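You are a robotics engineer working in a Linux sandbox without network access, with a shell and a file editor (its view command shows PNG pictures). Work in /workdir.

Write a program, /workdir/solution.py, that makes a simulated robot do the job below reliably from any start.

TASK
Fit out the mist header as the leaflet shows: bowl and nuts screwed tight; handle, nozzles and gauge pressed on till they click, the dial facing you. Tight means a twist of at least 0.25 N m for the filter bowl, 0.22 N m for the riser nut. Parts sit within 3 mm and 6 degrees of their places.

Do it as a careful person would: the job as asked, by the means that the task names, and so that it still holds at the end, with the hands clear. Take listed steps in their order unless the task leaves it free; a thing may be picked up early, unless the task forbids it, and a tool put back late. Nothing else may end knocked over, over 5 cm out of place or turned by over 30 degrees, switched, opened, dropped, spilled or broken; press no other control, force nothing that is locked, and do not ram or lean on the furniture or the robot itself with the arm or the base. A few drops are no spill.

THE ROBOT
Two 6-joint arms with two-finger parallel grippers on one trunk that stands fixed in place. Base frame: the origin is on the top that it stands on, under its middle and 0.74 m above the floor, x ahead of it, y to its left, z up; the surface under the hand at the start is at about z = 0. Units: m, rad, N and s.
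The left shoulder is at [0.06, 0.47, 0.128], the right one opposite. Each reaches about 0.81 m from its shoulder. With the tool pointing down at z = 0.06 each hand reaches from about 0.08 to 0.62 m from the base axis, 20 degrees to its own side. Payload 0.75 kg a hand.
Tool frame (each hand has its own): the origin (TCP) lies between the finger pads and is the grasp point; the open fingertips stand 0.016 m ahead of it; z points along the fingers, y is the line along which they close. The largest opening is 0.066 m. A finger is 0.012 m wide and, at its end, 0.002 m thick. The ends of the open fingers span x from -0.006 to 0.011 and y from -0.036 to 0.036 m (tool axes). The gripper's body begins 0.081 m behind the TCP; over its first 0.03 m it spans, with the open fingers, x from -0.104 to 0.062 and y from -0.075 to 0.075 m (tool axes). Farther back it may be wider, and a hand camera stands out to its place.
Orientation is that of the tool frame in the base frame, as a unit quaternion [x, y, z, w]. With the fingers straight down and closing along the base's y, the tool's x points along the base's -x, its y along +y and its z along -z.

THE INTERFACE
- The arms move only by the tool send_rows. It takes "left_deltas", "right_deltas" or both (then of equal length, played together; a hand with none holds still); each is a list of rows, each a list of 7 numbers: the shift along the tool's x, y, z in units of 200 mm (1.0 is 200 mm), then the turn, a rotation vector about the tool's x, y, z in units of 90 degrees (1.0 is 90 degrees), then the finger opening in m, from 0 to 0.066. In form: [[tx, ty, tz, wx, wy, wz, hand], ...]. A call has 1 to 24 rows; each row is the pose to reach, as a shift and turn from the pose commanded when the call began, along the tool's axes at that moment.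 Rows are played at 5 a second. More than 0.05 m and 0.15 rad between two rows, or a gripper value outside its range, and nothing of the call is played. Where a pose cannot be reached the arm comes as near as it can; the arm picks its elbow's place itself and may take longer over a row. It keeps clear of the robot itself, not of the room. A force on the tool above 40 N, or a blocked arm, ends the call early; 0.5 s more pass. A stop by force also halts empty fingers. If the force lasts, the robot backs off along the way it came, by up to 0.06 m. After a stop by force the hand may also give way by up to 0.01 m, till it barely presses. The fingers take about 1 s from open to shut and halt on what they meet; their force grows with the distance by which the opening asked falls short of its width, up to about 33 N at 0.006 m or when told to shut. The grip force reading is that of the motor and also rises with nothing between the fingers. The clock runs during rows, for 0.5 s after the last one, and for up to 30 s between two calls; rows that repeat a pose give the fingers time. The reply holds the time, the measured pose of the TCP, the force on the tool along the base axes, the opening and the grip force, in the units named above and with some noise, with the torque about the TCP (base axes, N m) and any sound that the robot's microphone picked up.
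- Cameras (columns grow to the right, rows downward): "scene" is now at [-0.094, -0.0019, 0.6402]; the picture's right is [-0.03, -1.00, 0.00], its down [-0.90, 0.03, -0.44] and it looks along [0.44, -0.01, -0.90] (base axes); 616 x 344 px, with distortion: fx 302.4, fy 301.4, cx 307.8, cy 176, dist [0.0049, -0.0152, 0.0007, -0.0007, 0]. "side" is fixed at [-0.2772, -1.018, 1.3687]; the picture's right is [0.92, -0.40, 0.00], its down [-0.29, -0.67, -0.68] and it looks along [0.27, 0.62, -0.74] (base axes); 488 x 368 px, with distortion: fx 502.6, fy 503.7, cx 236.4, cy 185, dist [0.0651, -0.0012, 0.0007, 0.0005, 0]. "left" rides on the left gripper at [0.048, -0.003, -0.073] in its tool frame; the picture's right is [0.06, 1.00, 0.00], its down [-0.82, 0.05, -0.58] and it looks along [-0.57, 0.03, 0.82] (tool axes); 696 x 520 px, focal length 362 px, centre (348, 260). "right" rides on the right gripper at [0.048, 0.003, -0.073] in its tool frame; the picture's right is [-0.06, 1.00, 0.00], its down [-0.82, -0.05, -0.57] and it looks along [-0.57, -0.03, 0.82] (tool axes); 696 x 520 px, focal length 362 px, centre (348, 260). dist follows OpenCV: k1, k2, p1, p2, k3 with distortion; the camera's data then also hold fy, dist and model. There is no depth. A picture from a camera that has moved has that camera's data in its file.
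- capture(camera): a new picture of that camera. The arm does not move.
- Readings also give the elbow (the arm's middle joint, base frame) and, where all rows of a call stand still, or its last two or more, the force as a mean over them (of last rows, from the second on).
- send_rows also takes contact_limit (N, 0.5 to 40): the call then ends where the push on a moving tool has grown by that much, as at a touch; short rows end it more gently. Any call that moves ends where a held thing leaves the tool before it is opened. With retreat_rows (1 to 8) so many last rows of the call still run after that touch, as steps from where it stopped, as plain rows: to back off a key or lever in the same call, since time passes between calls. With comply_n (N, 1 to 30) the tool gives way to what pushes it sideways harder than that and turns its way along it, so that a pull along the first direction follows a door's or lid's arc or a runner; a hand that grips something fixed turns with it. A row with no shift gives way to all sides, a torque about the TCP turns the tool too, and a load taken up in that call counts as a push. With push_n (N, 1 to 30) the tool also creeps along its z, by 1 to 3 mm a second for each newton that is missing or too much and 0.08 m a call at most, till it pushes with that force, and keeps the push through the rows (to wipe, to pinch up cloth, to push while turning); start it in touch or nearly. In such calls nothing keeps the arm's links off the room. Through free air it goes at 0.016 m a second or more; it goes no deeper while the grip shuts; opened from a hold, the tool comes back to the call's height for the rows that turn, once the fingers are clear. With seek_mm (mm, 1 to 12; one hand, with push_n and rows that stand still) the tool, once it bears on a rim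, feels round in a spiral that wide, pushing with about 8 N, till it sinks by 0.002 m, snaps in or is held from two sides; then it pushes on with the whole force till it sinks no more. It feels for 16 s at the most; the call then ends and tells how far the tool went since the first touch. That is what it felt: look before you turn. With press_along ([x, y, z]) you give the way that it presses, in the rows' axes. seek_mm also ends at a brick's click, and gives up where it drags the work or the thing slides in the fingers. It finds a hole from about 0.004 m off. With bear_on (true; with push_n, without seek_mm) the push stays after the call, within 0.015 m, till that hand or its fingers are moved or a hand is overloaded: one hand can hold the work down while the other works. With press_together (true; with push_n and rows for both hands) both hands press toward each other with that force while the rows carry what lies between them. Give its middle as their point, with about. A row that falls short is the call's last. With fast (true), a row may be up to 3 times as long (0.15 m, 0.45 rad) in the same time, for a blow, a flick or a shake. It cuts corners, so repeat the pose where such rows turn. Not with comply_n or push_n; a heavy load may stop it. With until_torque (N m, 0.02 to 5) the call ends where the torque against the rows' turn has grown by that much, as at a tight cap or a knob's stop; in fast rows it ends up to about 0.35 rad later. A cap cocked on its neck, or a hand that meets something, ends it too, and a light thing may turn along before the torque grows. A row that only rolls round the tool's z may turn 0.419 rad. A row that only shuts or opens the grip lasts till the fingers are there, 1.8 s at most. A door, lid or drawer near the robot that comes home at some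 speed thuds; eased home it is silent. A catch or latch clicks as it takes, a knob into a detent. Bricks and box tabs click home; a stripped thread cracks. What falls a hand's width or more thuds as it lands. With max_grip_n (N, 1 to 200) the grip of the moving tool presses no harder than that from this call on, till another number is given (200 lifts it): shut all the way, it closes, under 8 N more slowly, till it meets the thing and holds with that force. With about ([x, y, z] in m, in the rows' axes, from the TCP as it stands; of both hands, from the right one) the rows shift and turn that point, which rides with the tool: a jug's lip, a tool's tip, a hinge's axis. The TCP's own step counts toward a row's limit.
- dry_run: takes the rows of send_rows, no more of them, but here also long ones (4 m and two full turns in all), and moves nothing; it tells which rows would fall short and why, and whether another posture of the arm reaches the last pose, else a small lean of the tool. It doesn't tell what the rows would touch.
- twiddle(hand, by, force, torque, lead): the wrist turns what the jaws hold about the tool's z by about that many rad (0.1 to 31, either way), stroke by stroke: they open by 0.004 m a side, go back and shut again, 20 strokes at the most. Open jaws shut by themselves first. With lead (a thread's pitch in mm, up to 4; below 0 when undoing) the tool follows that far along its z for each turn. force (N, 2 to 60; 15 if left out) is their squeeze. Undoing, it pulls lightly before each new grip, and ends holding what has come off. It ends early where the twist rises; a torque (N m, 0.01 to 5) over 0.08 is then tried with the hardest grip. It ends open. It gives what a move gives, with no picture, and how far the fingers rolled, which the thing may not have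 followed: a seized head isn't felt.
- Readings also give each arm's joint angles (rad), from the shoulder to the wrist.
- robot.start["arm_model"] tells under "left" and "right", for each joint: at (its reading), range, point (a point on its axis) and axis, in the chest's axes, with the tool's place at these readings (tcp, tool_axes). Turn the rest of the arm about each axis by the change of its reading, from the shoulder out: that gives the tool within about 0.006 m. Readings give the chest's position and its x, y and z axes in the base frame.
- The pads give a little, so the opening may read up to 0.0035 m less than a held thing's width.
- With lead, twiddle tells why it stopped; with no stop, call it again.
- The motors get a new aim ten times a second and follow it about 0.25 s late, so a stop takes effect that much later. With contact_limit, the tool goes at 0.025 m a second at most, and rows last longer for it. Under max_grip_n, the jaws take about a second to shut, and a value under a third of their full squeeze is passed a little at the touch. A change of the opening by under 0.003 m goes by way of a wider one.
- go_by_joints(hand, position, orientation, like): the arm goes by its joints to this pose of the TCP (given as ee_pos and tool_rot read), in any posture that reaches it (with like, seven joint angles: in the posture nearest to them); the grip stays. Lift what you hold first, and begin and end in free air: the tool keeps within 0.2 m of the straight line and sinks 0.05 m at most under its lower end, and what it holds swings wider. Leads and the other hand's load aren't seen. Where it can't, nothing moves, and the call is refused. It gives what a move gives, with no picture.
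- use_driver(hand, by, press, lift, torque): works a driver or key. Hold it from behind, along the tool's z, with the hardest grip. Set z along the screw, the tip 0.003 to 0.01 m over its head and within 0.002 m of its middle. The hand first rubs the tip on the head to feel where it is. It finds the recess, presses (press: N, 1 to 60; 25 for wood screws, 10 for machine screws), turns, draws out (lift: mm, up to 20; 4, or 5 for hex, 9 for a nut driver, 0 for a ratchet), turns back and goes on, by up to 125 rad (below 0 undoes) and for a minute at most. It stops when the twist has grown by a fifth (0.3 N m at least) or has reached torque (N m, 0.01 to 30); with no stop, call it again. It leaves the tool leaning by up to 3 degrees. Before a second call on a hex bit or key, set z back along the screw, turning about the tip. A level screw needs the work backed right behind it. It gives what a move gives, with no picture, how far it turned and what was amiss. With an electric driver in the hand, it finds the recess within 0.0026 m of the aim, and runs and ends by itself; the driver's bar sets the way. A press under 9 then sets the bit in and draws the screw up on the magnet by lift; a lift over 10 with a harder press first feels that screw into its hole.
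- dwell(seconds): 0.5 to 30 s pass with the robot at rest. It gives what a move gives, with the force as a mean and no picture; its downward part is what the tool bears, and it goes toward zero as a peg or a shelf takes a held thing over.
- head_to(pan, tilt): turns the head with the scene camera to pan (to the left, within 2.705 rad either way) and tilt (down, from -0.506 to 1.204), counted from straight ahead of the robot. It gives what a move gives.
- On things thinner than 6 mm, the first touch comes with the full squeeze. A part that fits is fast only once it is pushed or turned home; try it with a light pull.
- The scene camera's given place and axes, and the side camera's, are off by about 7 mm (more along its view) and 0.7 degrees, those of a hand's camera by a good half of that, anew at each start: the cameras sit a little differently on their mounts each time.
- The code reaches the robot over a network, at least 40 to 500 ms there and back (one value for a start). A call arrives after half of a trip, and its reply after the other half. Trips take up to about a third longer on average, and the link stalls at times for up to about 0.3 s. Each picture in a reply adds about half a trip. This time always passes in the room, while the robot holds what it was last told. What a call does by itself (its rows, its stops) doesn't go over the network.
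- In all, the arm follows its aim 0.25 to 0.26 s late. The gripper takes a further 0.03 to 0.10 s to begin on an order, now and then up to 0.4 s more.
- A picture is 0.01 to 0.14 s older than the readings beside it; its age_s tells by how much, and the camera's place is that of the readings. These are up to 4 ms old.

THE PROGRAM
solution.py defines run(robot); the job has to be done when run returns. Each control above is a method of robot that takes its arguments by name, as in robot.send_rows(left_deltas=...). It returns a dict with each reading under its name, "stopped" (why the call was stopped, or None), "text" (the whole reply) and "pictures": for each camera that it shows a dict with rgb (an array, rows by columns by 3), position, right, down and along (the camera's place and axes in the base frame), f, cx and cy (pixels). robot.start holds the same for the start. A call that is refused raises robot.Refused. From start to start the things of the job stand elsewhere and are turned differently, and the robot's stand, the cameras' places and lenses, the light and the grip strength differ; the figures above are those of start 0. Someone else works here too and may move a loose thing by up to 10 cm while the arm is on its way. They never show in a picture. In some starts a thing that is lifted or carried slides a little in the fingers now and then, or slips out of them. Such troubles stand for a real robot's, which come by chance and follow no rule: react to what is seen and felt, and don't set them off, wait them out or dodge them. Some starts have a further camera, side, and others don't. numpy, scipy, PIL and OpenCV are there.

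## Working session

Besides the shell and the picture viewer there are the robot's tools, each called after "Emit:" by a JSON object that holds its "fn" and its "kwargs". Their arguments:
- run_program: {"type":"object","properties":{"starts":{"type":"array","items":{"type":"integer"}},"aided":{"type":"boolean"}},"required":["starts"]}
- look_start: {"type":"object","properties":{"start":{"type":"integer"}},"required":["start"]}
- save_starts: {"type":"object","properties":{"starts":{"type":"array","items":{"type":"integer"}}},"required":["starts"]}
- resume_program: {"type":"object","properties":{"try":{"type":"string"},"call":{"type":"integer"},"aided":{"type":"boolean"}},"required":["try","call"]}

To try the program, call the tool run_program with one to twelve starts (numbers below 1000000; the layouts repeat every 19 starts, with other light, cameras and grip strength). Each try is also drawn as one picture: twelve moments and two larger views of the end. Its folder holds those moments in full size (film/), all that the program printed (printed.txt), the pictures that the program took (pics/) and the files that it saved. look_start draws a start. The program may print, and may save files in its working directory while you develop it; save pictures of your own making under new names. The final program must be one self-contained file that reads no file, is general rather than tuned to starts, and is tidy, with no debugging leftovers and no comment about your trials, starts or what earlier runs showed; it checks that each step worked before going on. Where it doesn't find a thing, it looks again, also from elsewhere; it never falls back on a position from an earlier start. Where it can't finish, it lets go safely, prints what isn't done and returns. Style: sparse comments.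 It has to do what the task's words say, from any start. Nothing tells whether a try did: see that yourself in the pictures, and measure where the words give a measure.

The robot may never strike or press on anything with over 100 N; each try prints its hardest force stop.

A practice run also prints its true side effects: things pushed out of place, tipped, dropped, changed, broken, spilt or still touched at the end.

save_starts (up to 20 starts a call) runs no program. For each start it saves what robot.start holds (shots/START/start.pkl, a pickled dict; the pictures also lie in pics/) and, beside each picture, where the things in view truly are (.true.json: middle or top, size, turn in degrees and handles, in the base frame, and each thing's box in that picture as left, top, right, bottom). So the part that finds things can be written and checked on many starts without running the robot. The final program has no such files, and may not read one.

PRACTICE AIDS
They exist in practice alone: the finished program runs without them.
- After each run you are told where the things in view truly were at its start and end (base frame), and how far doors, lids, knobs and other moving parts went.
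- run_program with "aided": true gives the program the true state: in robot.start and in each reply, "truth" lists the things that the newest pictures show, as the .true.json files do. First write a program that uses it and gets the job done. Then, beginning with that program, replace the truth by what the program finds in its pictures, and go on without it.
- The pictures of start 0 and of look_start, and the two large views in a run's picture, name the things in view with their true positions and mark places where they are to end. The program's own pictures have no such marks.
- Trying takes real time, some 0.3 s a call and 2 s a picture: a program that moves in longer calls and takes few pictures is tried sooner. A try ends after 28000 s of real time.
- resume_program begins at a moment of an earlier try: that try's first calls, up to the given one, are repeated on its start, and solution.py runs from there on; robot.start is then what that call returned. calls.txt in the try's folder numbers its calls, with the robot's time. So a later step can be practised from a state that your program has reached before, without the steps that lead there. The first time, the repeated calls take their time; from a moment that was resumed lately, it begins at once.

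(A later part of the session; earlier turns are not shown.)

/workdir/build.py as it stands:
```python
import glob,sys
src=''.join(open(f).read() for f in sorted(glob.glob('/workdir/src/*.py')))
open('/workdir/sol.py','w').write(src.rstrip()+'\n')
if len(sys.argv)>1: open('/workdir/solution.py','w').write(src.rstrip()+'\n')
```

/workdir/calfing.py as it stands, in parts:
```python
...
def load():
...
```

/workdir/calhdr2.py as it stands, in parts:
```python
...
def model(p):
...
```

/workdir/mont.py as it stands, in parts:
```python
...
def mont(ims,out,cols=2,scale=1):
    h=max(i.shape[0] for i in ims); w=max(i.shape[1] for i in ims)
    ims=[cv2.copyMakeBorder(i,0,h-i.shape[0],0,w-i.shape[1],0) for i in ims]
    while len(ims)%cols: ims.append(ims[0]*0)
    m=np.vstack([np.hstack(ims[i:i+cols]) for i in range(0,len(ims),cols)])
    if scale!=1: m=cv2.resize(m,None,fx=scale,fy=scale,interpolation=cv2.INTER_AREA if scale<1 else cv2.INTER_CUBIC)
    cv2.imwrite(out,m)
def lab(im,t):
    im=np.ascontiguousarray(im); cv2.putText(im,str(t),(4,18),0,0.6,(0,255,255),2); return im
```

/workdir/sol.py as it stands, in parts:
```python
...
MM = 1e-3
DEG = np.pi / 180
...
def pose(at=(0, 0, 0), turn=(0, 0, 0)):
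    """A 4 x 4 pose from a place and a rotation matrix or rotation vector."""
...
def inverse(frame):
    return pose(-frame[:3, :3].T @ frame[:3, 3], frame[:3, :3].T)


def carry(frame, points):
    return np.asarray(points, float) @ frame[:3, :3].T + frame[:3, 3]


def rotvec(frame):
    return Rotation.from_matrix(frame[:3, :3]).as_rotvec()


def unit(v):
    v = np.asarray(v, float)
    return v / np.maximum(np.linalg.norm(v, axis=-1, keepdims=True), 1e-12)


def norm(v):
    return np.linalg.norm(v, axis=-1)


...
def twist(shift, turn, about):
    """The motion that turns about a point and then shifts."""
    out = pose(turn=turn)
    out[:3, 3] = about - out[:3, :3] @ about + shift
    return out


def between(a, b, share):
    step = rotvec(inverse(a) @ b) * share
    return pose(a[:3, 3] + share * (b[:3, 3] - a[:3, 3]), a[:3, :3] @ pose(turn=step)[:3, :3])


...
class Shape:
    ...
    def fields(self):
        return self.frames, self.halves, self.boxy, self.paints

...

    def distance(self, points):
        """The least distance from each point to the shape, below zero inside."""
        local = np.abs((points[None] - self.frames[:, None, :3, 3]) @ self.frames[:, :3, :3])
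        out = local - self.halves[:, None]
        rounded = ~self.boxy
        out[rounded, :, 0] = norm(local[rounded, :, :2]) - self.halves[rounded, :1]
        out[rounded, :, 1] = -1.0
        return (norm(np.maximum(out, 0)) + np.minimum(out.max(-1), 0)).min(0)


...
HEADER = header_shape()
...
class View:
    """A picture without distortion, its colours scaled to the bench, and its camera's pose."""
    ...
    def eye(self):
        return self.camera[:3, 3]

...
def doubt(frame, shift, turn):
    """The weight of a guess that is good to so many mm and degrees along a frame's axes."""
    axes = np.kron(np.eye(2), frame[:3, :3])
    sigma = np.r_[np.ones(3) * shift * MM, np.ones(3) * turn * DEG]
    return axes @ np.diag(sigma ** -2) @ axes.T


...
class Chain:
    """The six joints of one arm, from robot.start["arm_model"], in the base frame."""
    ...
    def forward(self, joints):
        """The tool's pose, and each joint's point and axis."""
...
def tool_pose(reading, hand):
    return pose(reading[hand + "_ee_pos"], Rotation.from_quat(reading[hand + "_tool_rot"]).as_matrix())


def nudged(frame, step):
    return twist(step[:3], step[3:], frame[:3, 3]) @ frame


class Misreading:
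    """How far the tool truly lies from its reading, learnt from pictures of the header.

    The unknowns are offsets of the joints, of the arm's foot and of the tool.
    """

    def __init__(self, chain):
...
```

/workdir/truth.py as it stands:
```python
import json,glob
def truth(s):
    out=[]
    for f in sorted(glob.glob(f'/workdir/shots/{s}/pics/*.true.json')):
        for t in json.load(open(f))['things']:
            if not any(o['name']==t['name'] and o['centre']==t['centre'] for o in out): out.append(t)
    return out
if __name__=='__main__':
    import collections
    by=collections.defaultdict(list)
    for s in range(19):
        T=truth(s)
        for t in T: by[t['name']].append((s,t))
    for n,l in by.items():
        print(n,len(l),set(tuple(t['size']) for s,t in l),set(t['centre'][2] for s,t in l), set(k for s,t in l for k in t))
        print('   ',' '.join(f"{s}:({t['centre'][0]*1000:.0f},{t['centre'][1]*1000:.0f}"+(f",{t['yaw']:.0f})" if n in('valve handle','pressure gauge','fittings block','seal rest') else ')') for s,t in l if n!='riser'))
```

View /workdir/start0/pics/000_scene.png

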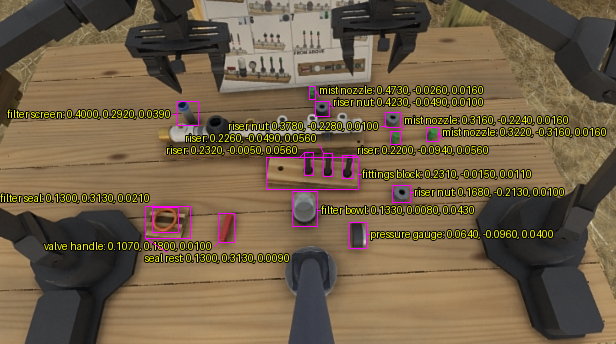

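View /workdir/start0/pics/000_side.png

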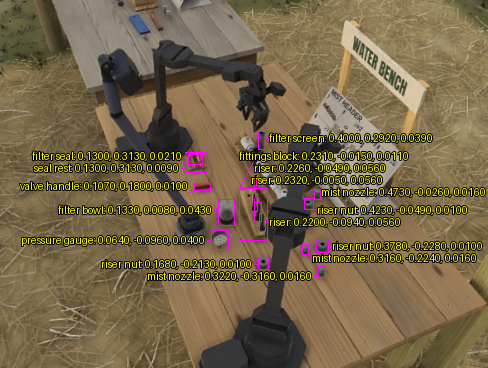

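```bash
cd /workdir && python3 truth.py; cat viz.py mont.py hdrviews.py; python3 -c "
import json
print(json.dumps(json.load(open('shots/0/pics/000_scene.true.json')))[:3000])"; ls shots/0/pics
```

```text
filter seal 19 {(0.054, 0.054, 0.005)} {0.021} {'size', 'centre', 'tilt', 'name', 'box', 'foot_top_z', 'yaw'}
    0:(130,313) 1:(285,440) 2:(211,289) 3:(312,457) 4:(189,367) 5:(262,232) 6:(92,282) 7:(61,277) 8:(182,340) 9:(282,226) 10:(250,303) 11:(328,458) 12:(263,251) 13:(307,442) 14:(227,171) 15:(138,281) 16:(324,360) 17:(33,265) 18:(294,342)
filter screen 19 {(0.025, 0.025, 0.077)} {0.039} {'size', 'centre', 'tilt', 'name', 'box', 'foot_top_z', 'yaw'}
    0:(400,292) 1:(282,322) 2:(332,108) 3:(500,545) 4:(390,385) 5:(247,127) 6:(97,196) 7:(329,395) 8:(219,117) 9:(164,231) 10:(278,208) 11:(612,478) 12:(182,184) 13:(458,261) 14:(376,400) 15:(432,108) 16:(470,138) 17:(111,146) 18:(123,204)
riser 57 {(0.022, 0.022, 0.095)} {0.056} {'size', 'centre', 'tilt', 'name', 'box', 'foot_top_z', 'yaw'}
    
valve handle 19 {(0.06, 0.014, 0.02)} {0.01} {'size', 'centre', 'tilt', 'name', 'box', 'foot_top_z', 'yaw'}
    0:(107,180,167) 1:(195,225,-156) 2:(307,317,109) 3:(541,183,-113) 4:(482,396,141) 5:(158,239,-54) 6:(401,251,131) 7:(385,256,114) 8:(410,110,-108) 9:(542,117,-97) 10:(195,158,-103) 11:(440,470,160) 12:(493,167,81) 13:(105,330,-57) 14:(449,281,-176) 15:(458,326,77) 16:(110,50,-151) 17:(397,363,-112) 18:(224,171,-152)
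filter bowl 19 {(0.054, 0.054, 0.085)} {0.043} {'size', 'centre', 'tilt', 'name', 'box', 'foot_top_z', 'yaw'}
    0:(133,8) 1:(410,405) 2:(172,173) 3:(162,162) 4:(175,243) 5:(256,-19) 6:(181,93) 7:(364,151) 8:(238,194) 9:(228,120) 10:(489,410) 11:(308,331) 12:(488,-179) 13:(172,237) 14:(323,90) 15:(198,117) 16:(249,198) 17:(9,126) 18:(474,121)
pressure gauge 19 {(0.05, 0.024, 0.08)} {0.04} {'size', 'centre', 'tilt', 'name', 'box', 'foot_top_z', 'yaw'}
    0:(64,-96,-1) 1:(509,-93,-135) 2:(180,-88,16) 3:(289,280,-101) 4:(406,146,63) 5:(138,8,-163) 6:(28,185,-121) 7:(5,-118,119) 8:(434,-53,71) 9:(146,-49,-45) 10:(461,141,110) 11:(152,81,89) 12:(478,-299,-73) 13:(334,271,133) 14:(206,-215,-20) 15:(424,22,123) 16:(334,214,179) 17:(206,2,68) 18:(477,-70,7)
riser nut 57 {(0.036, 0.036, 0.019)} {0.01} {'size', 'centre', 'tilt', 'name', 'box', 'foot_top_z', 'yaw'}
    0:(168,-213) 0:(378,-228) 0:(423,-49) 1:(343,-391) 1:(17,-107) 1:(247,-139) 2:(555,-240) 2:(160,-340) 2:(399,-393) 3:(262,183) 3:(279,-169) 3:(241,-14) 4:(360,-201) 4:(276,-145) 4:(541,-173) 5:(261,-408) 5:(467,-366) 5:(123,-130) 6:(161,-300) 6:(-5,-322) 6:(95,42) 7:(226,-48) 7:(355,-331) 7:(277,-197) 8:(76,-178) 8:(444,-372) 8:(374,-236) 9:(447,-330) 9:(527,-45) 9:(212,-170) 10:(479,-299) 10:(413,-255) 10:(400,-321) 11:(460,-179) 11:(222,132) 11:(379,-319) 12:(434,-510) 12:(410,-368) 12:(162,-250) 13:(354,-137) 13:(400,-210) 13:(380,-332) 14:(265,-403) 14:(144,-43) 14:(105,-172) 15:(147,38) 15:(136,-355) 15:(261,-284) 16:(108,-159) 16:(254,-144) 16:(507,-245) 17:(185,-223) 17:(402,-273) 17:(389,81) 18:(462,-439) 18:(133,-93) 18:(485,-5)
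mist nozzle 57 {(0.019, 0.019, 0.032)} {0.016} {'size', 'centre', 'tilt', 'name', 'box', 'foot_top_z', 'yaw'}
    0:(316,-224) 0:(322,-316) 0:(473,-26) 1:(400,-234) 1:(402,35) 1:(121,-274) 2:(345,-449) 2:(174,-254) 2:(464,-246) 3:(336,-152) 3:(321,-271) 3:(547,67) 4:(256,-262) 4:(401,44) 4:(333,-275) 5:(117,-267) 5:(470,-250) 5:(388,-397) 6:(383,-123) 6:(263,-242) 6:(419,-161) 7:(197,-211) 7:(79,24) 7:(337,-168) 8:(216,-387) 8:(132,-240) 8:(433,-279) 9:(425,-275) 9:(160,-267) 9:(387,-407) 10:(288,-107) 10:(130,-248) 10:(281,-285) 11:(227,-169) 11:(347,-121) 11:(362,0) 12:(302,-211) 12:(148,-320) 12:(582,-353) 13:(138,-76) 13:(197,-148) 13:(191,-94) 14:(382,-113) 14:(519,-7) 14:(504,-406) 15:(494,-304) 15:(377,-315) 15:(418,-53) 16:(292,-242) 16:(183,-345) 16:(175,-56) 17:(238,-227) 17:(439,-185) 17:(386,136) 18:(417,-297) 18:(170,-174) 18:(474,-249)
fittings block 19 {(0.21, 0.06, 0.022)} {0.011} {'size', 'centre', 'tilt', 'name', 'box', 'foot_top_z', 'yaw'}
    0:(231,-15,-98) 1:(170,60,-115) 2:(283,-159,-91) 3:(336,1,-91) 4:(184,-19,-80) 5:(280,-215,-74) 6:(173,-128,-102) 7:(155,-15,-90) 8:(215,-63,-77) 9:(336,-112,-87) 10:(180,-15,-105) 11:(305,35,-90) 12:(170,-41,-108) 13:(179,65,-74) 14:(305,-76,-82) 15:(220,-127,-90) 16:(256,0,-86) 17:(138,-23,-94) 18:(277,-142,-96)
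seal rest 11 {(0.08, 0.07, 0.018)} {0.009} {'size', 'centre', 'tilt', 'name', 'box', 'foot_top_z', 'yaw'}
    0:(130,313,-97) 1:(285,440,-78) 3:(312,457,-71) 5:(262,232,-93) 9:(282,226,-56) 10:(250,303,-125) 11:(328,458,-69) 12:(263,251,-106) 13:(307,442,-107) 14:(227,171,-103) 18:(294,342,-97)
leaflet 8 {(0.42, 0.193, 0.265)} {0.133} {'size', 'centre', 'tilt', 'name', 'box', 'foot_top_z', 'yaw'}
    2:(604,85) 4:(586,118) 6:(554,115) 7:(541,213) 8:(587,-33) 15:(573,-17) 16:(614,88) 17:(550,172)
from mont import *
def draw(view,lines,k=2,offs=None,box=None):
    im=cv2.resize(np.clip(view.rgb,0,255).astype(np.uint8)[:,:,::-1],None,fx=k,fy=k,interpolation=cv2.INTER_CUBIC)
    im=np.ascontiguousarray(im)
    cols=[(255,0,255),(255,255,0),(0,255,255),(0,255,0)]
    for j,line in enumerate(lines):
        px=line if isinstance(line,np.ndarray) else view.project(line.points)
        for p in px: cv2.circle(im,tuple(np.round(((p+0.5)*k-0.5)*8).astype(int)),7,cols[j%4],-1,cv2.LINE_AA,3)
    if box is not None:
        x0,y0,x1,y1=[int(max(v,0)*k) for v in box]; im=im[y0:y1,x0:x1]
    return im
import sys,pickle,cv2,numpy as np
def mont(ims,out,cols=2,scale=1):
    h=max(i.shape[0] for i in ims); w=max(i.shape[1] for i in ims)
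    ims=[cv2.copyMakeBorder(i,0,h-i.shape[0],0,w-i.shape[1],0) for i in ims]
    while len(ims)%cols: ims.append(ims[0]*0)
    m=np.vstack([np.hstack(ims[i:i+cols]) for i in range(0,len(ims),cols)])
    if scale!=1: m=cv2.resize(m,None,fx=scale,fy=scale,interpolation=cv2.INTER_AREA if scale<1 else cv2.INTER_CUBIC)
    cv2.imwrite(out,m)
def lab(im,t):
    im=np.ascontiguousarray(im); cv2.putText(im,str(t),(4,18),0,0.6,(0,255,255),2); return im
import pickle,time
from sol import *
from viz import *
from calhdr import model,P0
from calfing import nominal
np.set_printoptions(linewidth=200,suppress=True,precision=1)
def mount(pic,h,g):
    v=View(pic); v.camera=nominal(h)
    f=fit(v,finger_outline(g).at,np.eye(4),doubt(np.eye(4),4,0.4),about=v.eye,search=36,reaches=(10,6,4,2.5,2))
    return inverse(f.frame)@v.camera,f
def handview(pic,h,g,M):
    v=View(pic); v.tool=v.camera@inverse(M); hide_fingers(v,v.tool,g); return v
if __name__=='__main__':
    HD=model(P0); out=[]; Hs={}
    for s in range(19):
        d=pickle.load(open(f'shots/{s}/start.pkl','rb')); v=View(d['pictures']['scene']); t=time.time()
        H=spot_header(v); f=fit(v,lambda T:outline(v,HD.at(T),spacing=2),H,doubt(H,(15,15,1),(.3,.3,3)),search=8,reaches=(3,2,2)); H=f.frame; Hs[s]=H
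        o=f'{s} {H[:3,3]/MM} {yaw_of(H)/DEG:.1f} {f.share:.2f} '
        for h in ('left','right'):
            M,ff=mount(d['pictures'][h],h,0.066); w=handview(d['pictures'][h],h,.066,M)
            g=fit(w,lambda T:outline(w,HD.at(T)),H,doubt(w.tool,15,4),about=w.eye,search=50,reaches=(12,8,6,4,2.5,2))
            o+=f'| {ff.share:.2f} {g.share:.2f} {g.count} {rotvec(g.frame@inverse(H))/DEG}'
            if g.good(.5,150): out.append((d['pictures'][h],h,.066,M,g.frame))
        print(o,round(time.time()-t,1))
    S=pickle.load(open('runs/003_start0/rec.pkl','rb'))['shots']; ids,x=pickle.load(open('ba0.pkl','rb')); H=upright((x[0],x[1],0),x[2])
    for n,i in enumerate(ids):
        h=S[i]['cam']; M,_=mount(S[i],h,.066); w=handview(S[i],h,.066,M); c=x[16+6*n:22+6*n]
        out.append((S[i],h,.066,M,inverse(twist(c[:3],c[3:],w.eye))@H))
    pickle.dump(out,open('hdrviews.pkl','wb')); pickle.dump(Hs,open('Hs.pkl','wb')); print(len(out))
{"time_s": 0.0, "things": [{"name": "filter seal", "centre": [0.13, 0.313, 0.021], "size": [0.054, 0.054, 0.005], "yaw": -97.0, "tilt": 0, "foot_top_z": [0.018, 0.023], "box": [152, 207, 178, 232]}, {"name": "filter screen", "centre": [0.4, 0.292, 0.039], "size": [0.025, 0.025, 0.077], "yaw": 160.0, "tilt": 0, "foot_top_z": [0.0, 0.077], "box": [177, 101, 198, 125]}, {"name": "riser", "centre": [0.232, -0.005, 0.056], "size": [0.022, 0.022, 0.095], "yaw": -98.0, "tilt": 0, "foot_top_z": [0.008, 0.103], "box": [304, 152, 313, 175]}, {"name": "riser", "centre": [0.226, -0.049, 0.056], "size": [0.022, 0.022, 0.095], "yaw": -98.0, "tilt": 0, "foot_top_z": [0.008, 0.103], "box": [323, 153, 332, 176]}, {"name": "riser", "centre": [0.22, -0.094, 0.056], "size": [0.022, 0.022, 0.095], "yaw": -98.0, "tilt": 0, "foot_top_z": [0.008, 0.103], "box":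 [342, 155, 353, 178]}, {"name": "valve handle", "centre": [0.107, 0.18, 0.01], "size": [0.06, 0.014, 0.02], "yaw": 167.0, "tilt": 0, "foot_top_z": [0.0, 0.02], "box": [218, 213, 234, 242]}, {"name": "filter bowl", "centre": [0.133, 0.008, 0.043], "size": [0.054, 0.054, 0.085], "yaw": -166.0, "tilt": 0, "foot_top_z": [0.0, 0.085], "box": [292, 191, 317, 226]}, {"name": "pressure gauge", "centre": [0.064, -0.096, 0.04], "size": [0.05, 0.024, 0.08], "yaw": -1.0, "tilt": 0, "foot_top_z": [0.0, 0.08], "box": [349, 222, 366, 248]}, {"name": "riser nut", "centre": [0.168, -0.213, 0.01], "size": [0.036, 0.036, 0.019], "yaw": -79.0, "tilt": 0, "foot_top_z": [0.0, 0.019], "box": [392, 185, 410, 202]}, {"name": "mist nozzle", "centre": [0.316, -0.224, 0.016], "size": [0.019, 0.019, 0.032], "yaw": -137.0, "tilt": 0, "foot_top_z": [0.0, 0.032], "box": [390, 131, 400, 144]}, {"name": "riser nut", "centre": [0.378, -0.228, 0.01], "size": [0.036, 0.036, 0.019], "yaw": -157.0, "tilt": 0, "foot_top_z": [0.0, 0.019], "box": [385, 112, 400, 127]}, {"name": "mist nozzle", "centre": [0.322, -0.316, 0.016], "size": [0.019, 0.019, 0.032], "yaw": 50.0, "tilt": 0, "foot_top_z": [0.0, 0.032], "box": [426, 127, 438, 141]}, {"name": "riser nut", "centre": [0.423, -0.049, 0.01], "size": [0.036, 0.036, 0.019], "yaw": -155.0, "tilt": 0, "foot_top_z": [0.0, 0.019], "box": [315, 101, 329, 116]}, {"name": "mist nozzle", "centre": [0.473, -0.026, 0.016], "size": [0.019, 0.019, 0.032], "yaw": 81.0, "tilt": 0, "foot_top_z": [0.0, 0.032], "box": [309, 86, 315, 99]}, {"name": "fittings block", "centre": [0.231, -0.015, 0.011], "size": [0.21, 0.06, 0.022], "yaw": -98.0, "tilt": 0, "foot_top_z": [0.0, 0.022], "box": [266, 157, 358, 189]}, {"name": "seal rest", "centre": [0.13, 0.313, 0.009], "size": [0.08, 0.07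, 0.018], "yaw": -97.0, "tilt": 0, "foot_top_z": [0.0, 0.018], "box": [145, 206, 190, 238]}]}
000_left.json
000_left.png
000_left.true.json
000_right.json
000_right.png
000_right.true.json
000_scene.json
000_scene.png
000_scene.true.json
000_side.json
000_side.png
000_side.true.json
```

```bash
cd /workdir && python3 -c "
import pickle,numpy as np
np.set_printoptions(linewidth=200,suppress=True,precision=4)
for s in (0,3):
  d=pickle.load(open(f'shots/{s}/start.pkl','rb'))
  print(d.keys())
  for h in ('left','right'):
    m=d['arm_model'][h]
    for k,v in m.items(): print(h,k,np.array(v).round(4).tolist())
  print(d['chest position'])
print(d['text'])
"; cat calfing.py | head -30; cat body.py | head -60; python3 -c "
import json,glob
for s in range(19):
  for f in sorted(glob.glob(f'/workdir/shots/{s}/pics/*.true.json')):
    for t in json.load(open(f))['things']:
      if t['name']=='leaflet': print(s,t); break
    else: continue
    break
"
```

```text
dict_keys(['stopped', 'text', 'time', 'left_ee_pos', 'left_tool_rot', 'left_force', 'left_ft_torque', 'left_finger_gap', 'left_finger_force', 'left_joint angles', 'left_elbow', 'right_ee_pos', 'right_tool_rot', 'right_force', 'right_ft_torque', 'right_finger_gap', 'right_finger_force', 'right_joint angles', 'right_elbow', 'chest position', 'chest axes', 'head pan, tilt', 'pictures', 'arm_model'])
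left at [0.8692, 0.0731, 0.0, 1.4272, 0.0005, 1.6621, 0.8645]
left range [[-3.0543, 3.0543], [-1.8151, 1.2217], [0.0, 0.0], [0.0349, 3.1067], [-3.0543, 3.0543], [-1.8326, 2.1991], [-3.0543, 3.0543]]
left point [[0.06, 0.47, -0.048], [0.06, 0.47, 0.0], [0.06, 0.47, 0.0], [0.1125, 0.4079, 0.2949], [0.2413, 0.2555, 0.3089], [0.3057, 0.1793, 0.316], [0.3042, 0.181, 0.2113]]
left axis [[0.0, 0.0, -1.0], [0.7638, 0.6455, 0.0], [0.0, 0.0, 0.0], [0.7638, 0.6455, 0.0], [-0.6439, 0.7619, -0.0703], [0.7638, 0.6455, -0.0005], [0.0138, -0.0156, 0.9998]]
import pickle,glob
from sol import *
from viz import *
np.set_printoptions(linewidth=200,suppress=True,precision=2)
def load():
    G=[]
    for st in (0,19,38):
        S=pickle.load(open(f'runs/004_start{st}/rec.pkl','rb'))['shots']
        for h in ('left','right'):
            G.append([(s,s['state'],h) for s in S if s['tag']=='fing' and s['cam']==h][:4])
    for s in range(1,19):
        d=pickle.load(open(f'shots/{s}/start.pkl','rb'))
        for h in ('left','right'): G.append([(d['pictures'][h],d,h)])
    return G
def nominal(h):
    a=np.radians(34.85); s=-1 if h=='left' else 1
    N=np.array([[0,1,0],[-np.cos(a),0,-np.sin(a)],[-np.sin(a),0,np.cos(a)]]).T
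    return pose(turn=[0,0,s*np.radians(3.43)])@pose([0.048,0,-0.073],N)
def lines(p,gap_):
    A,B,C,D=p.reshape(4,3)*MM; pts=[];tan=[];ch=[]
    c=(PALETTE[0]-PALETTE[PAINT['black']])@TONES.T
    for s in (1,-1):
        for a,b,n,t0,t1 in ((C,A,40,0,.95),(A,B,8,.15,.85),(B,D,40,.04,1)):
            t=np.linspace(t0,t1,n)[:,None]; P=(a+t*(b-a)+[0,gap_/2,0])*[1,s,1]
            pts.append(P); tan.append(np.tile(unit((b-a)*[1,s,1])*s,(n,1))); ch.append(np.tile(-c,(n,1)))
    return Outline(np.vstack(pts),np.vstack(tan),np.vstack(ch))
if __name__=='__main__':
    G=load(); V=[]
    for g in G:
        vs=[]
from hdrviews import *
d=pickle.load(open('runs/004_start0/rec.pkl','rb')); S=d['shots']; M,_=mount(S[0],'left',.066)
B=joined([block((-25,-78,-111),(30,78,-81),'black'),block((30,-12,-100),(66,12,-73),'black'),block((-106,-30,-160),(-45,30,-108),'black'),block((-30,-30,-230),(35,30,-111),'black'),
 block((-27,35,-81),(33,65,-40),'black'),block((-18,34,-40),(25,59,-15),'black'),block((-9,33,-15),(16,48,2),'black'),block((-4,33,2),(12,40,16),'black')])
ims=[]
for s in S[12:14]:
    v=handview(s,'left',.066,M); T=tool_pose(s['state'],'right')
    v.camera=pose(turn=[0,0,0.03])@pose(-v.eye)@v.camera; v.camera[:3,3]=s['position']
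    sh=B.at(T); p,_,_=sh.edges(v.eye,0.003); px=v.project(p)
    v.rgb=255*(v.rgb/255)**.6
    ims.append(draw(v,[px],2,box=(230,70,490,370))[::-1,::-1])
d=pickle.load(open('runs/005_start9/rec.pkl','rb')); s=[s for s in d['shots'] if s['cam']=='scene'][0]; v=View(s)
R=joined([post(68,0,65,'black',x=-5),post(50,65,130,'black',x=-5),post(110,0,15,'black',x=60,y=470),post(78,0,95,'black',x=60,y=470),post(110,0,15,'black',x=60,y=-470),post(78,0,95,'black',x=60,y=-470)])
p,_,_=R.edges(v.eye,0.008); ims.append(draw(v,[v.project(p)],1.75))
h=600; cv2.imwrite('view/a.png',np.hstack([cv2.resize(i,(int(i.shape[1]*h/i.shape[0]),h)) for i in ims]))
2 {'name': 'leaflet', 'centre': [0.604, 0.085, 0.133], 'size': [0.42, 0.193, 0.265], 'yaw': -101.0, 'tilt': 0, 'foot_top_z': [0.0, 0.265], 'box': [102, 239, 566, 520]}
4 {'name': 'leaflet', 'centre': [0.586, 0.118, 0.133], 'size': [0.42, 0.193, 0.265], 'yaw': -92.0, 'tilt': 0, 'foot_top_z': [0.0, 0.265], 'box': [0, 251, 504, 520]}
6 {'name': 'leaflet', 'centre': [0.554, 0.115, 0.133], 'size': [0.42, 0.193, 0.265], 'yaw': -93.0, 'tilt': 0, 'foot_top_z': [0.0, 0.265], 'box': [29, 238, 513, 520]}
7 {'name': 'leaflet', 'centre': [0.541, 0.213, 0.133], 'size': [0.42, 0.193, 0.265], 'yaw': -90.0, 'tilt': 0, 'foot_top_z': [0.0, 0.265], 'box': [94, 219, 639, 520]}
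8 {'name': 'leaflet', 'centre': [0.587, -0.033, 0.133], 'size': [0.42, 0.193, 0.265], 'yaw': -94.0, 'tilt': 0, 'foot_top_z': [0.0, 0.265], 'box': [0, 214, 394, 520]}
15 {'name': 'leaflet', 'centre': [0.573, -0.017, 0.133], 'size': [0.42, 0.193, 0.265], 'yaw': -89.0, 'tilt': 0, 'foot_top_z': [0.0, 0.265], 'box': [68, 271, 533, 520]}
16 {'name': 'leaflet', 'centre': [0.614, 0.088, 0.133], 'size': [0.42, 0.193, 0.265], 'yaw': -92.0, 'tilt': 0, 'foot_top_z': [0.0, 0.265], 'box': [94, 250, 538, 520]}
17 {'name': 'leaflet', 'centre': [0.55, 0.172, 0.133], 'size': [0.42, 0.193, 0.265], 'yaw': -90.0, 'tilt': 0, 'foot_top_z': [0.0, 0.265], 'box': [0, 194, 502, 520]}Traceback (most recent call last):
  File "<string>", line 9, in <module>
    for k,v in m.items(): print(h,k,np.array(v).round(4).tolist())
                                    ~~~~~~~~~~~~~~~~~^^^
numpy._core._exceptions._UFuncOutputCastingError: Cannot cast ufunc 'multiply' output from dtype('float64') to dtype('bool') with casting rule 'same_kind'
```

```bash
cd /workdir && python3 -c "
import pickle,numpy as np
from sol import *
np.set_printoptions(linewidth=200,suppress=True,precision=4)
for s in (0,3):
  d=pickle.load(open(f'shots/{s}/start.pkl','rb'))
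  for h in ('left','right'):
    m=d['arm_model'][h]
    if s==0 and h=='left': print({k:v for k,v in m.items() if k not in ('point','axis','range')})
    c=Chain(m,np.array(d['chest position']))
    T,p,a=c.forward(np.array([0,0,np.pi/2,0,0,0]))
    print(s,h,c.limits.tolist()); print(np.hstack([p,a])); print(T)
print(d['text'])
"; grep -h "leaflet" runs/005_start*/printed.txt | head; ls runs/005_start4; tail -5 runs/005_start4/calls.txt
```

```text
{'at': [0.86917, 0.07313, 0.0, 1.42716, 0.00052, 1.66208, 0.86446], 'slides': [False, False, False, False, False, False, False], 'tcp': [0.303, 0.1824, 0.1163], 'tool_axes': [[-0.9999, 0.0038, 0.0131], [0.004, 0.9999, 0.0156], [-0.013, 0.0156, -0.9998]]}
0 left [[-3.05433, 3.05433], [-1.81514, 1.22173], [0.03491, 3.10669], [-3.05433, 3.05433], [-1.8326, 2.19911], [-3.05433, 3.05433]]
[[ 0.06    0.4699  0.0802  0.      0.     -1.    ]
 [ 0.06    0.4699  0.1282 -0.      1.      0.    ]
 [ 0.1196  0.4699  0.4283 -0.      1.     -0.    ]
 [ 0.3196  0.4699  0.4282 -1.     -0.      0.0001]
 [ 0.4196  0.4699  0.4282 -0.0001  1.      0.    ]
 [ 0.5243  0.4699  0.4281 -1.     -0.0001  0.    ]]
[[ 0.0007 -0.0001  1.      0.6193]
 [-0.0008  1.      0.0001  0.4699]
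 [-1.     -0.0008  0.0007  0.4282]
 [ 0.      0.      0.      1.    ]]
0 right [[-3.05433, 3.05433], [-1.81514, 1.22173], [0.03491, 3.10669], [-3.05433, 3.05433], [-1.8326, 2.19911], [-3.05433, 3.05433]]
[[ 0.06   -0.4701  0.0802  0.      0.      1.    ]
 [ 0.06   -0.4701  0.1282  0.      1.      0.    ]
 [ 0.1195 -0.4701  0.4282  0.      1.      0.    ]
 [ 0.3196 -0.4701  0.4282  1.     -0.0001  0.    ]
 [ 0.4196 -0.4701  0.4282  0.      1.     -0.    ]
 [ 0.5243 -0.4702  0.4282  1.     -0.0001  0.0001]]
[[ 0.0009  0.0001  1.      0.6193]
 [ 0.0008  1.     -0.0001 -0.4702]
 [-1.      0.0008  0.0009  0.4283]
 [ 0.      0.      0.      1.    ]]
3 left [[-3.05433, 3.05433], [-1.81514, 1.22173], [0.03491, 3.10669], [-3.05433, 3.05433], [-1.8326, 2.19911], [-3.05433, 3.05433]]
[[ 0.0601  0.4699  0.0802  0.      0.     -1.    ]
 [ 0.0601  0.4699  0.1282 -0.0001  1.      0.    ]
 [ 0.1196  0.4699  0.4282 -0.0001  1.     -0.    ]
 [ 0.3197  0.4699  0.4282 -1.      0.     -0.    ]
 [ 0.4196  0.4699  0.4282 -0.      1.     -0.0001]
 [ 0.5243  0.4699  0.4283 -1.     -0.0001 -0.0001]]
[[ 0.0008 -0.0001  1.      0.6193]
 [-0.0009  1.      0.0001  0.4699]
 [-1.     -0.0009  0.0008  0.4284]
 [ 0.      0.      0.      1.    ]]
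3 right [[-3.05433, 3.05433], [-1.81514, 1.22173], [0.03491, 3.10669], [-3.05433, 3.05433], [-1.8326, 2.19911], [-3.05433, 3.05433]]
[[ 0.0601 -0.4701  0.0802  0.      0.      1.    ]
 [ 0.0601 -0.4701  0.1282 -0.      1.      0.    ]
 [ 0.1196 -0.4701  0.4283 -0.      1.     -0.    ]
 [ 0.3196 -0.4701  0.4283  1.      0.0001 -0.    ]
 [ 0.4196 -0.47    0.4283 -0.      1.     -0.0001]
 [ 0.5244 -0.47    0.4283  1.      0.0001 -0.    ]]
[[ 0.0008 -0.0001  1.      0.6194]
 [ 0.0006  1.      0.0001 -0.47  ]
 [-1.      0.0006  0.0008  0.4284]
 [ 0.      0.      0.      1.    ]]
time: 0.0
left_ee_pos: [0.333, 0.2536, 0.2445]
left_tool_rot: [0.001, 1.0, 0.006, -0.007]
left_force: [-0.2, 0.8, 0.4]
left_ft_torque: [-0.02, 0.01, -0.02]
left_finger_gap: 0.066
left_finger_force: 0.0
left_joint angles: [0.67, -0.023, 0.0, 1.545, 0.0, 1.641, 0.668]
left_elbow: [0.1011, 0.4368, 0.429]
right_ee_pos: [0.2865, -0.028, 0.242]
right_tool_rot: [-0.003, 1.0, -0.01, -0.005]
right_force: [0.0, -1.4, 0.0]
right_ft_torque: [0.01, -0.02, 0.0]
right_finger_gap: 0.066
right_finger_force: 0.1
right_joint angles: [1.098, 0.599, 0.0, 0.635, 0.002, 1.932, 1.089]
right_elbow: [0.1599, -0.2761, 0.3419]
chest position: [0.0001, -0.0001, 0.1282]
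chest axes: [[1.0, -0.0002, 0.0], [0.0002, 1.0, 0.0], [0.0, 0.0, 1.0]]
head pan, tilt: [0.22, 0.976]
calls.txt
film
film.png
pics
printed.txt
rec.pkl
solution.py
120 127.0 s go_by_joints
121 127.1 s capture
122 128.8 s go_by_joints
123 129.0 s capture
124 131.3 s go_by_joints
```

```bash
cd /workdir && cat > /tmp/n.py <<'E'
import pickle,numpy as np
from sol import *
np.set_printoptions(linewidth=200,suppress=True,precision=3)
for st in (4,9):
  d=pickle.load(open(f'runs/005_start{st}/rec.pkl','rb'))
  s0=d['start']
  for h in ('left','right'):
    c=Chain(s0['arm_model'][h],np.array(s0['chest position']))
    A=[];B=[];C=[]
    for s in d['shots']:
        if s['cam']!=h: continue
        r=s['state']; q=np.array(r[h+'_joint angles'])[c.used]
        F=c.forward(q)[0]; T=tool_pose(r,h); cam=View(s).camera
        g=inverse(F)@T; A.append(np.r_[g[:3,3]/MM,rotvec(g)*1e3])
        B.append(inverse(F)@cam); C.append(inverse(T)@cam)
    A=np.array(A); print(h,len(A),'FK vs ee mean',A.mean(0),'sd',A.std(0))
    for n,L in (('FK',B),('ee',C)):
        D=np.array([np.r_[(m@inverse(L[0]))[:3,3]/MM,rotvec(m@inverse(L[0]))*1e3] for m in L]); print('  cam vs',n,D.std(0))
  print(r['right_joint angles'],r['right_ee_pos'],r['right_tool_rot'],s['position'],s['right'])
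  # idle arm noise
  idle=[c_[2] for c_ in d['calls'] if c_[0]=='go_by_joints' and c_[1]['hand']=='right'][-15:]
  print(np.array([r['left_ee_pos'] for r in idle]).std(0)/MM, np.array([r['left_joint angles'] for r in idle]).std(0)*1e3, np.array([r['left_tool_rot'] for r in idle]).std(0)*2e3)
E
python3 /tmp/n.py 2>&1 || PYTHONPATH=/workdir python3 /tmp/n.py
```

```text
left 31 FK vs ee mean [-0.035 -0.055 -0.009  0.042  0.12  -0.506] sd [0.275 0.203 0.252 0.996 1.295 1.014]
  cam vs FK [0.874 0.992 0.297 1.04  1.28  1.449]
  cam vs ee [0.752 1.006 0.204 0.854 1.074 1.445]
right 29 FK vs ee mean [ 0.071  0.054  0.007 -0.174 -0.099  0.403] sd [0.206 0.246 0.306 1.324 0.943 1.117]
  cam vs FK [0.362 0.374 0.378 1.061 1.342 1.409]
  cam vs ee [0.309 0.325 0.184 1.081 1.432 1.527]
[0.963, -0.335, 0.0, 2.21, 0.0, 1.283, 0.782] [0.1973, -0.2727, 0.1414] [-0.09, 0.996, -0.006, -0.005] [ 0.151 -0.277  0.215] [-0.12   0.993 -0.01 ]
[0.141 0.05  0.081] [0.    0.998 0.    0.249 0.    0.    0.8  ] [0.499 0.    0.    0.   ]
left 31 FK vs ee mean [ 0.046 -0.106 -0.077  0.125 -0.148  0.259] sd [0.229 0.271 0.316 1.248 0.997 1.114]
  cam vs FK [0.504 1.101 0.34  1.028 0.871 1.309]
  cam vs ee [0.514 0.92  0.24  0.964 1.014 1.297]
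right 31 FK vs ee mean [-0.004  0.111 -0.158 -0.261 -0.191  0.144] sd [0.195 0.251 0.272 0.868 0.936 1.082]
  cam vs FK [0.308 0.285 0.371 1.099 1.238 1.591]
  cam vs ee [0.328 0.258 0.266 0.832 1.048 1.491]
[0.541, 0.056, 0.0, 1.817, -0.002, 1.299, 0.363] [0.366, -0.2869, 0.1356] [-0.088, 0.996, -0.007, -0.013] [ 0.319 -0.291  0.209] [-0.114  0.993 -0.014]
[0.125 0.04  0.049] [0.499 0.499 0.    0.998 0.    0.    0.998] [0. 0. 0. 0.]
```

```bash
cd /workdir && cat > /tmp/n.py <<'E'
import pickle,numpy as np
from sol import *
np.set_printoptions(linewidth=200,suppress=True,precision=2)
for st in (4,9,11,14):
  d=pickle.load(open(f'runs/005_start{st}/rec.pkl','rb'))
  s0=d['start']
  for h in ('left','right'):
    A=[];b=[]
    for s in d['shots']:
        if s['cam']!=h: continue
        T=tool_pose(s['state'],h); cam=View(s).camera
        A.append(np.hstack([T[:3,:3],np.eye(3)])); b.append(cam[:3,3]-T[:3,3])
    A=np.vstack(A); b=np.concatenate(b)
    x=np.linalg.lstsq(A[:,:3],b,rcond=None)[0]; r=(b-A[:,:3]@x).reshape(-1,3)
    print(st,h,'tool only',x/MM,r.std(0)/MM,np.abs(r).max(0)/MM,end=' | ')
    x=np.linalg.lstsq(A,b,rcond=None)[0]; r=(b-A@x).reshape(-1,3)
    print('tool+base',x/MM,r.std(0)/MM)
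print(s['position'],s['right'],s['f'],s['cx'],s.keys())
E
PYTHONPATH=/workdir python3 /tmp/n.py
```

```text
Traceback (most recent call last):
  File "/tmp/n.py", line 2, in <module>
    from sol import *
  File "/workdir/sol.py", line 2, in <module>
    import cv2
ModuleNotFoundError: No module named 'cv2'
```

```bash
cd /workdir && echo $PYTHONPATH && python3 /tmp/n.py
```

```text
4 left tool only [ 49.    -3.49 -72.24] [0.59 0.81 0.2 ] [2.46 2.12 0.68] | tool+base [ 47.75  -2.79 -73.    -1.75   0.8   -0.7 ] [0.22 0.26 0.18]
4 right tool only [ 47.31   2.71 -73.12] [0.21 0.3  0.18] [0.66 0.73 0.38] | tool+base [ 47.64   2.91 -73.04   0.44   0.16   0.07] [0.21 0.22 0.18]
9 left tool only [ 49.25  -2.39 -72.29] [0.73 0.54 0.25] [1.56 1.66 0.57] | tool+base [ 47.83  -2.79 -73.42  -0.82   1.6   -1.09] [0.29 0.25 0.25]
9 right tool only [ 49.13   2.66 -72.05] [0.27 0.29 0.24] [0.69 0.63 0.65] | tool+base [ 49.42   2.92 -71.55   0.49  -0.03   0.49] [0.25 0.21 0.24]
11 left tool only [ 48.37  -1.67 -72.32] [0.81 0.57 0.23] [1.66 2.29 0.63] | tool+base [ 47.84  -2.95 -72.41   0.18   1.87  -0.07] [0.23 0.23 0.22]
11 right tool only [ 47.79   2.24 -73.14] [0.31 0.34 0.2 ] [0.93 0.73 0.45] | tool+base [ 47.79   2.55 -70.92   0.31  -0.17   2.23] [0.27 0.32 0.22]
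14 left tool only [ 45.65  -2.49 -71.05] [0.46 0.63 0.24] [1.42 1.56 0.85] | tool+base [ 46.79  -2.81 -72.16   1.18  -0.81  -1.16] [0.28 0.18 0.22]
14 right tool only [ 48.1    2.97 -73.13] [0.27 0.38 0.33] [0.77 0.86 0.9 ] | tool+base [ 47.85   2.78 -72.47  -0.38  -0.     0.67] [0.27 0.32 0.33]
[ 0.28 -0.13  0.21] [-0.12  0.99 -0.02] 362.0 348.0 dict_keys(['position', 'right', 'down', 'along', 'f', 'cx', 'cy', 'age_s', 'rgb', 'cam', 'tag', 'state', 'truth'])
```

```bash
cd /workdir && cp -r src src_old && cat > src/f_kin.py <<'E'
# ---------------------------------------------------------------- kinematics

class Chain:
    """One arm: waist, shoulder, elbow and a wrist whose axes meet. At zero it points straight up."""

    def __init__(self, model, chest):
        self.used = [i for i, axis in enumerate(model["axis"]) if norm(axis) > 0.5]
        points, axes, at, limits = (np.array(model[k])[self.used] for k in ("point", "axis", "at", "range"))
        upper, fore, hand = points[2] - points[1], points[4] - points[2], model["tcp"] - points[4]
        lean = np.arctan2(upper @ np.cross(axes[1], Z), upper[2]) - at[1]
        self.signs = np.sign([axes[0] @ Z, 1, 1, axes[3] @ fore, 1, axes[5] @ hand])
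        self.zero = np.array([0, lean, -lean, 0, 0, 0])
        self.limits = np.sort(limits.T * self.signs + self.zero, axis=0)
        self.shoulder = points[1] + chest
        self.upper, self.fore, self.hand = norm(upper), norm(fore), norm(hand)

    def from_reading(self, angles):
        return np.array(angles)[self.used] * self.signs + self.zero

    def jacobian(self, joints):
        """The tool's pose, and how it shifts and turns with each joint."""
        frame, points, axes = pose(self.shoulder), [], []
        lengths = (0, self.upper, self.fore, 0, self.hand, 0)
        for axis, angle, length in zip((Z, Y, Y, Z, Y, Z), joints, lengths):
            points.append(frame[:3, 3])
            axes.append(frame[:3, :3] @ axis)
            frame = frame @ pose(turn=axis * angle) @ pose(Z * length)
        return frame, np.vstack([np.cross(axes, frame[:3, 3] - points).T, np.transpose(axes)])

    def forward(self, joints):
        return self.jacobian(joints)[0]

    def wrist(self, tool):
        return tool[:3, 3] - self.hand * tool[:3, 2] - self.shoulder

    def solve(self, tool, spare=0.0):
        """The joint angles for a pose; None unless all lie spare rad within their limits."""
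        x, y, z = wrist = self.wrist(tool)
        cosine = (wrist @ wrist - self.upper ** 2 - self.fore ** 2) / (2 * self.upper * self.fore)
        if abs(cosine) > np.cos(0.06 + 1.5 * spare):
            return None
        waist, elbow = np.arctan2(y, x), np.arccos(cosine)
        shoulder = np.arctan2(np.hypot(x, y), z) - np.arctan2(
            self.fore * np.sin(elbow), self.upper + self.fore * cosine)
        turn = (inverse(pose(turn=Z * waist) @ pose(turn=Y * (shoulder + elbow))) @ tool)[:3, :3]
        joints = np.array([waist, shoulder, elbow, np.arctan2(turn[1, 2], turn[0, 2]),
                           np.arccos(np.clip(turn[2, 2], -1, 1)), np.arctan2(turn[2, 1], -turn[2, 0])])
        inside = (joints > self.limits[0] + spare) & (joints < self.limits[1] - spare)
        return joints if inside.all() else None


class Misreading:
    """How far the tool truly lies from its reading, learnt from pictures of the header.

    The unknowns are offsets of the joints, of the arm's foot and of the tool. What they
    leave unexplained in the latest picture is added near that posture.
    """

    def __init__(self, chain):
        self.chain = chain
        sigma = np.r_[np.array([1.0, 0.5, 0.7, 2.5, 2.5, 2.5]) * DEG, 10 * MM, 10 * MM, 4 * MM,
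                      np.full(3, 1.5 * MM), np.full(2, 0.4 * DEG)]
        self.offsets, self.spread = np.zeros(len(sigma)), np.diag(sigma ** 2)
        self.rest = np.linalg.inv(doubt(np.eye(4), 0.9, 0.25))
        self.latest, self.left_over = np.zeros(6), np.zeros(6)

    def terms(self, joints):
        tool, jacobian = self.chain.jacobian(joints)
        axes = np.kron(np.eye(2), tool[:3, :3])
        return np.hstack([jacobian, np.eye(6)[:, :3], axes[:, :5]])

    def error(self, joints):
        near = np.exp(-(norm(joints - self.latest) / 0.8) ** 4)
        return self.terms(joints) @ self.offsets + near * self.left_over

    def weight(self, joints):
        terms = self.terms(joints)
        return np.linalg.inv(terms @ self.spread @ terms.T + 2 * self.rest)

    def learn(self, joints, error, weight):
        terms = self.terms(joints)
        noise = self.rest + np.linalg.inv(weight + doubt(np.eye(4), 100, 30))
        if norm(joints - self.latest) < 0.15:
            noise = 10 * noise
        gain = self.spread @ terms.T @ np.linalg.inv(terms @ self.spread @ terms.T + noise)
        self.offsets = self.offsets + gain @ (error - terms @ self.offsets)
        self.spread = self.spread - gain @ terms @ self.spread
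        self.latest, self.left_over = joints, error - terms @ self.offsets


E
python3 - <<'E'
s=open('/workdir/src/a_geom.py').read()
s=s.replace('''def between(a, b, share):''','''def nudged(frame, step):
    return twist(step[:3], step[3:], frame[:3, 3]) @ frame


def gap(a, b):
    """The shift and turn from pose a to pose b, along the base axes."""
    return np.r_[b[:3, 3] - a[:3, 3], rotvec(b @ inverse(a))]


def between(a, b, share):''')
open('/workdir/src/a_geom.py','w').write(s)
s=open('/workdir/src/b_shape.py').read()
s=s.replace('''    def distance(self, points):
        """The least distance from each point to the shape, below zero inside."""
''','''    def cloud(self, step):
        """Points all over the surfaces, about step apart."""
        points = [np.zeros((0, 3))]
        for frame, half, boxy, _ in zip(*self.fields()):
            runs = [np.linspace(-1, 1, int(2 * h / step) + (2 if boxy or i == 2 else 3)) for i, h in enumerate(half)]
            grid = np.stack(np.meshgrid(*runs), -1).reshape(-1, 3)
            grid = grid[np.abs(grid).max(1) == 1]
            if not boxy:
                grid[:, :2] = unit(grid[:, :2]) * np.abs(grid[:, :2]).max(1, keepdims=True)
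            points.append(carry(frame, grid * half))
        return np.concatenate(points)

    def distances(self, points):
        """The distance from each solid to each point, below zero inside."""
''').replace("np.minimum(out.max(-1), 0)).min(0)","np.minimum(out.max(-1), 0))").replace("return (norm(np.maximum(out, 0)) + np.minimum(out.max(-1), 0))","return norm(np.maximum(out, 0)) + np.minimum(out.max(-1), 0)")
open('/workdir/src/b_shape.py','w').write(s)
E
python3 build.py && cat > /tmp/n.py <<'E'
import pickle,numpy as np,time
from sol import *
np.set_printoptions(linewidth=200,suppress=True,precision=3)
for st in (4,9):
  d=pickle.load(open(f'runs/005_start{st}/rec.pkl','rb'))
  s0=d['start']
  for h in ('left','right'):
    c=Chain(s0['arm_model'][h],np.array(s0['chest position']))
    A=[];B=[]
    for s in d['shots']:
        if s['cam']!=h: continue
        r=s['state']; q=c.from_reading(r[h+'_joint angles'])
        F=c.forward(q); T=pose(r[h+'_ee_pos'],Rotation.from_quat(r[h+'_tool_rot']).as_matrix())
        A.append(gap(F,T)*1e3); B.append(c.solve(F)-q)
    A=np.array(A); print(h,A.mean(0),A.std(0),np.abs(B).max(), c.upper,c.fore,c.hand,c.zero,c.shoulder)
t=time.time()
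for i in range(1000): c.solve(F)
print(time.time()-t); t=time.time()
for i in range(1000): c.forward(q)
print(time.time()-t, c.limits, len(HEADER.cloud(0.015)))
E
python3 /tmp/n.py
```

```text
left [-0.12  -0.106  0.083 -0.256 -0.388  1.183] [0.265 0.205 0.249 1.194 1.205 1.009] 5.551115123125783e-16 0.30582135308051983 0.3001079972276647 0.1997468898381149 [ 0.     0.196 -0.196  0.     0.     0.   ] [0.06  0.47  0.128]
right [-0.08  -0.019  0.075  0.691 -0.362 -1.159] [0.233 0.224 0.304 1.28  1.111 1.098] 4.440892098500626e-16 0.3058640384223029 0.29997203202965433 0.1997424591818174 [ 0.     0.196 -0.196  0.     0.     0.   ] [ 0.06  -0.47   0.128]
left [-0.077 -0.011  0.063 -0.638 -0.291  0.576] [0.249 0.229 0.315 1.201 1.231 1.109] 6.661338147750939e-16 0.3058524644334258 0.29997883258656766 0.1996539255812417 [ 0.     0.196 -0.196  0.     0.     0.   ] [0.06  0.47  0.128]
right [-0.035  0.13   0.133  0.604 -0.488 -1.046] [0.175 0.252 0.272 0.955 1.013 1.074] 1.6653345369377348e-15 0.3059340615230674 0.29999483328884186 0.199836483155604 [ 0.     0.196 -0.196  0.     0.     0.   ] [ 0.06  -0.47   0.128]
0.05221891403198242
0.19685626029968262 [[-3.054 -1.619 -0.161 -3.054 -1.833 -3.054]
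 [ 3.054  1.418  2.911  3.054  2.199  3.054]] 2690
```

```bash
cd /workdir && python3 - <<'E'
import pickle,cv2,numpy as np
from mont import *
P=pickle.load(open('partviews.pkl','rb'))
import sys
sys.path.insert(0,'/workdir')
from sol import *
ims=[]
for name,R in (('seal rest',0.06),('filter seal',0.06),('fittings block',0.12),('leaflet',0.3)):
    c=[]
    for p in P:
        v=View(p['pic']) if False else None
        for t in p['T']:
            if t['name']==name:
                cam=p['tool']@p['M']; l=carry(inverse(cam),np.array(t['centre']))
                if l[2]>0.05 and abs(l[0]/l[2])<0.5 and -0.6<l[1]/l[2]<0.1: c.append((l[2],id(p),p,l))
    c.sort(key=lambda x:x[:2])
    seen=set()
    for d,_,p,l in c:
        if p['st'] in seen or len(seen)>=3: continue
        seen.add(p['st']); u=348+362*l[0]/l[2]; v=260+362*l[1]/l[2]; r=362*R/l[2]
        M=np.array([[-150/r,0,150+u*150/r],[0,-150/r,150+v*150/r]])
        ims.append(lab(cv2.warpAffine(p['pic']['rgb'][:,:,::-1],M,(300,300),flags=cv2.INTER_CUBIC),f"{name} {p['st']}"))
mont(ims,'view/a.png',cols=4)
E
```

```text
(no output)
```

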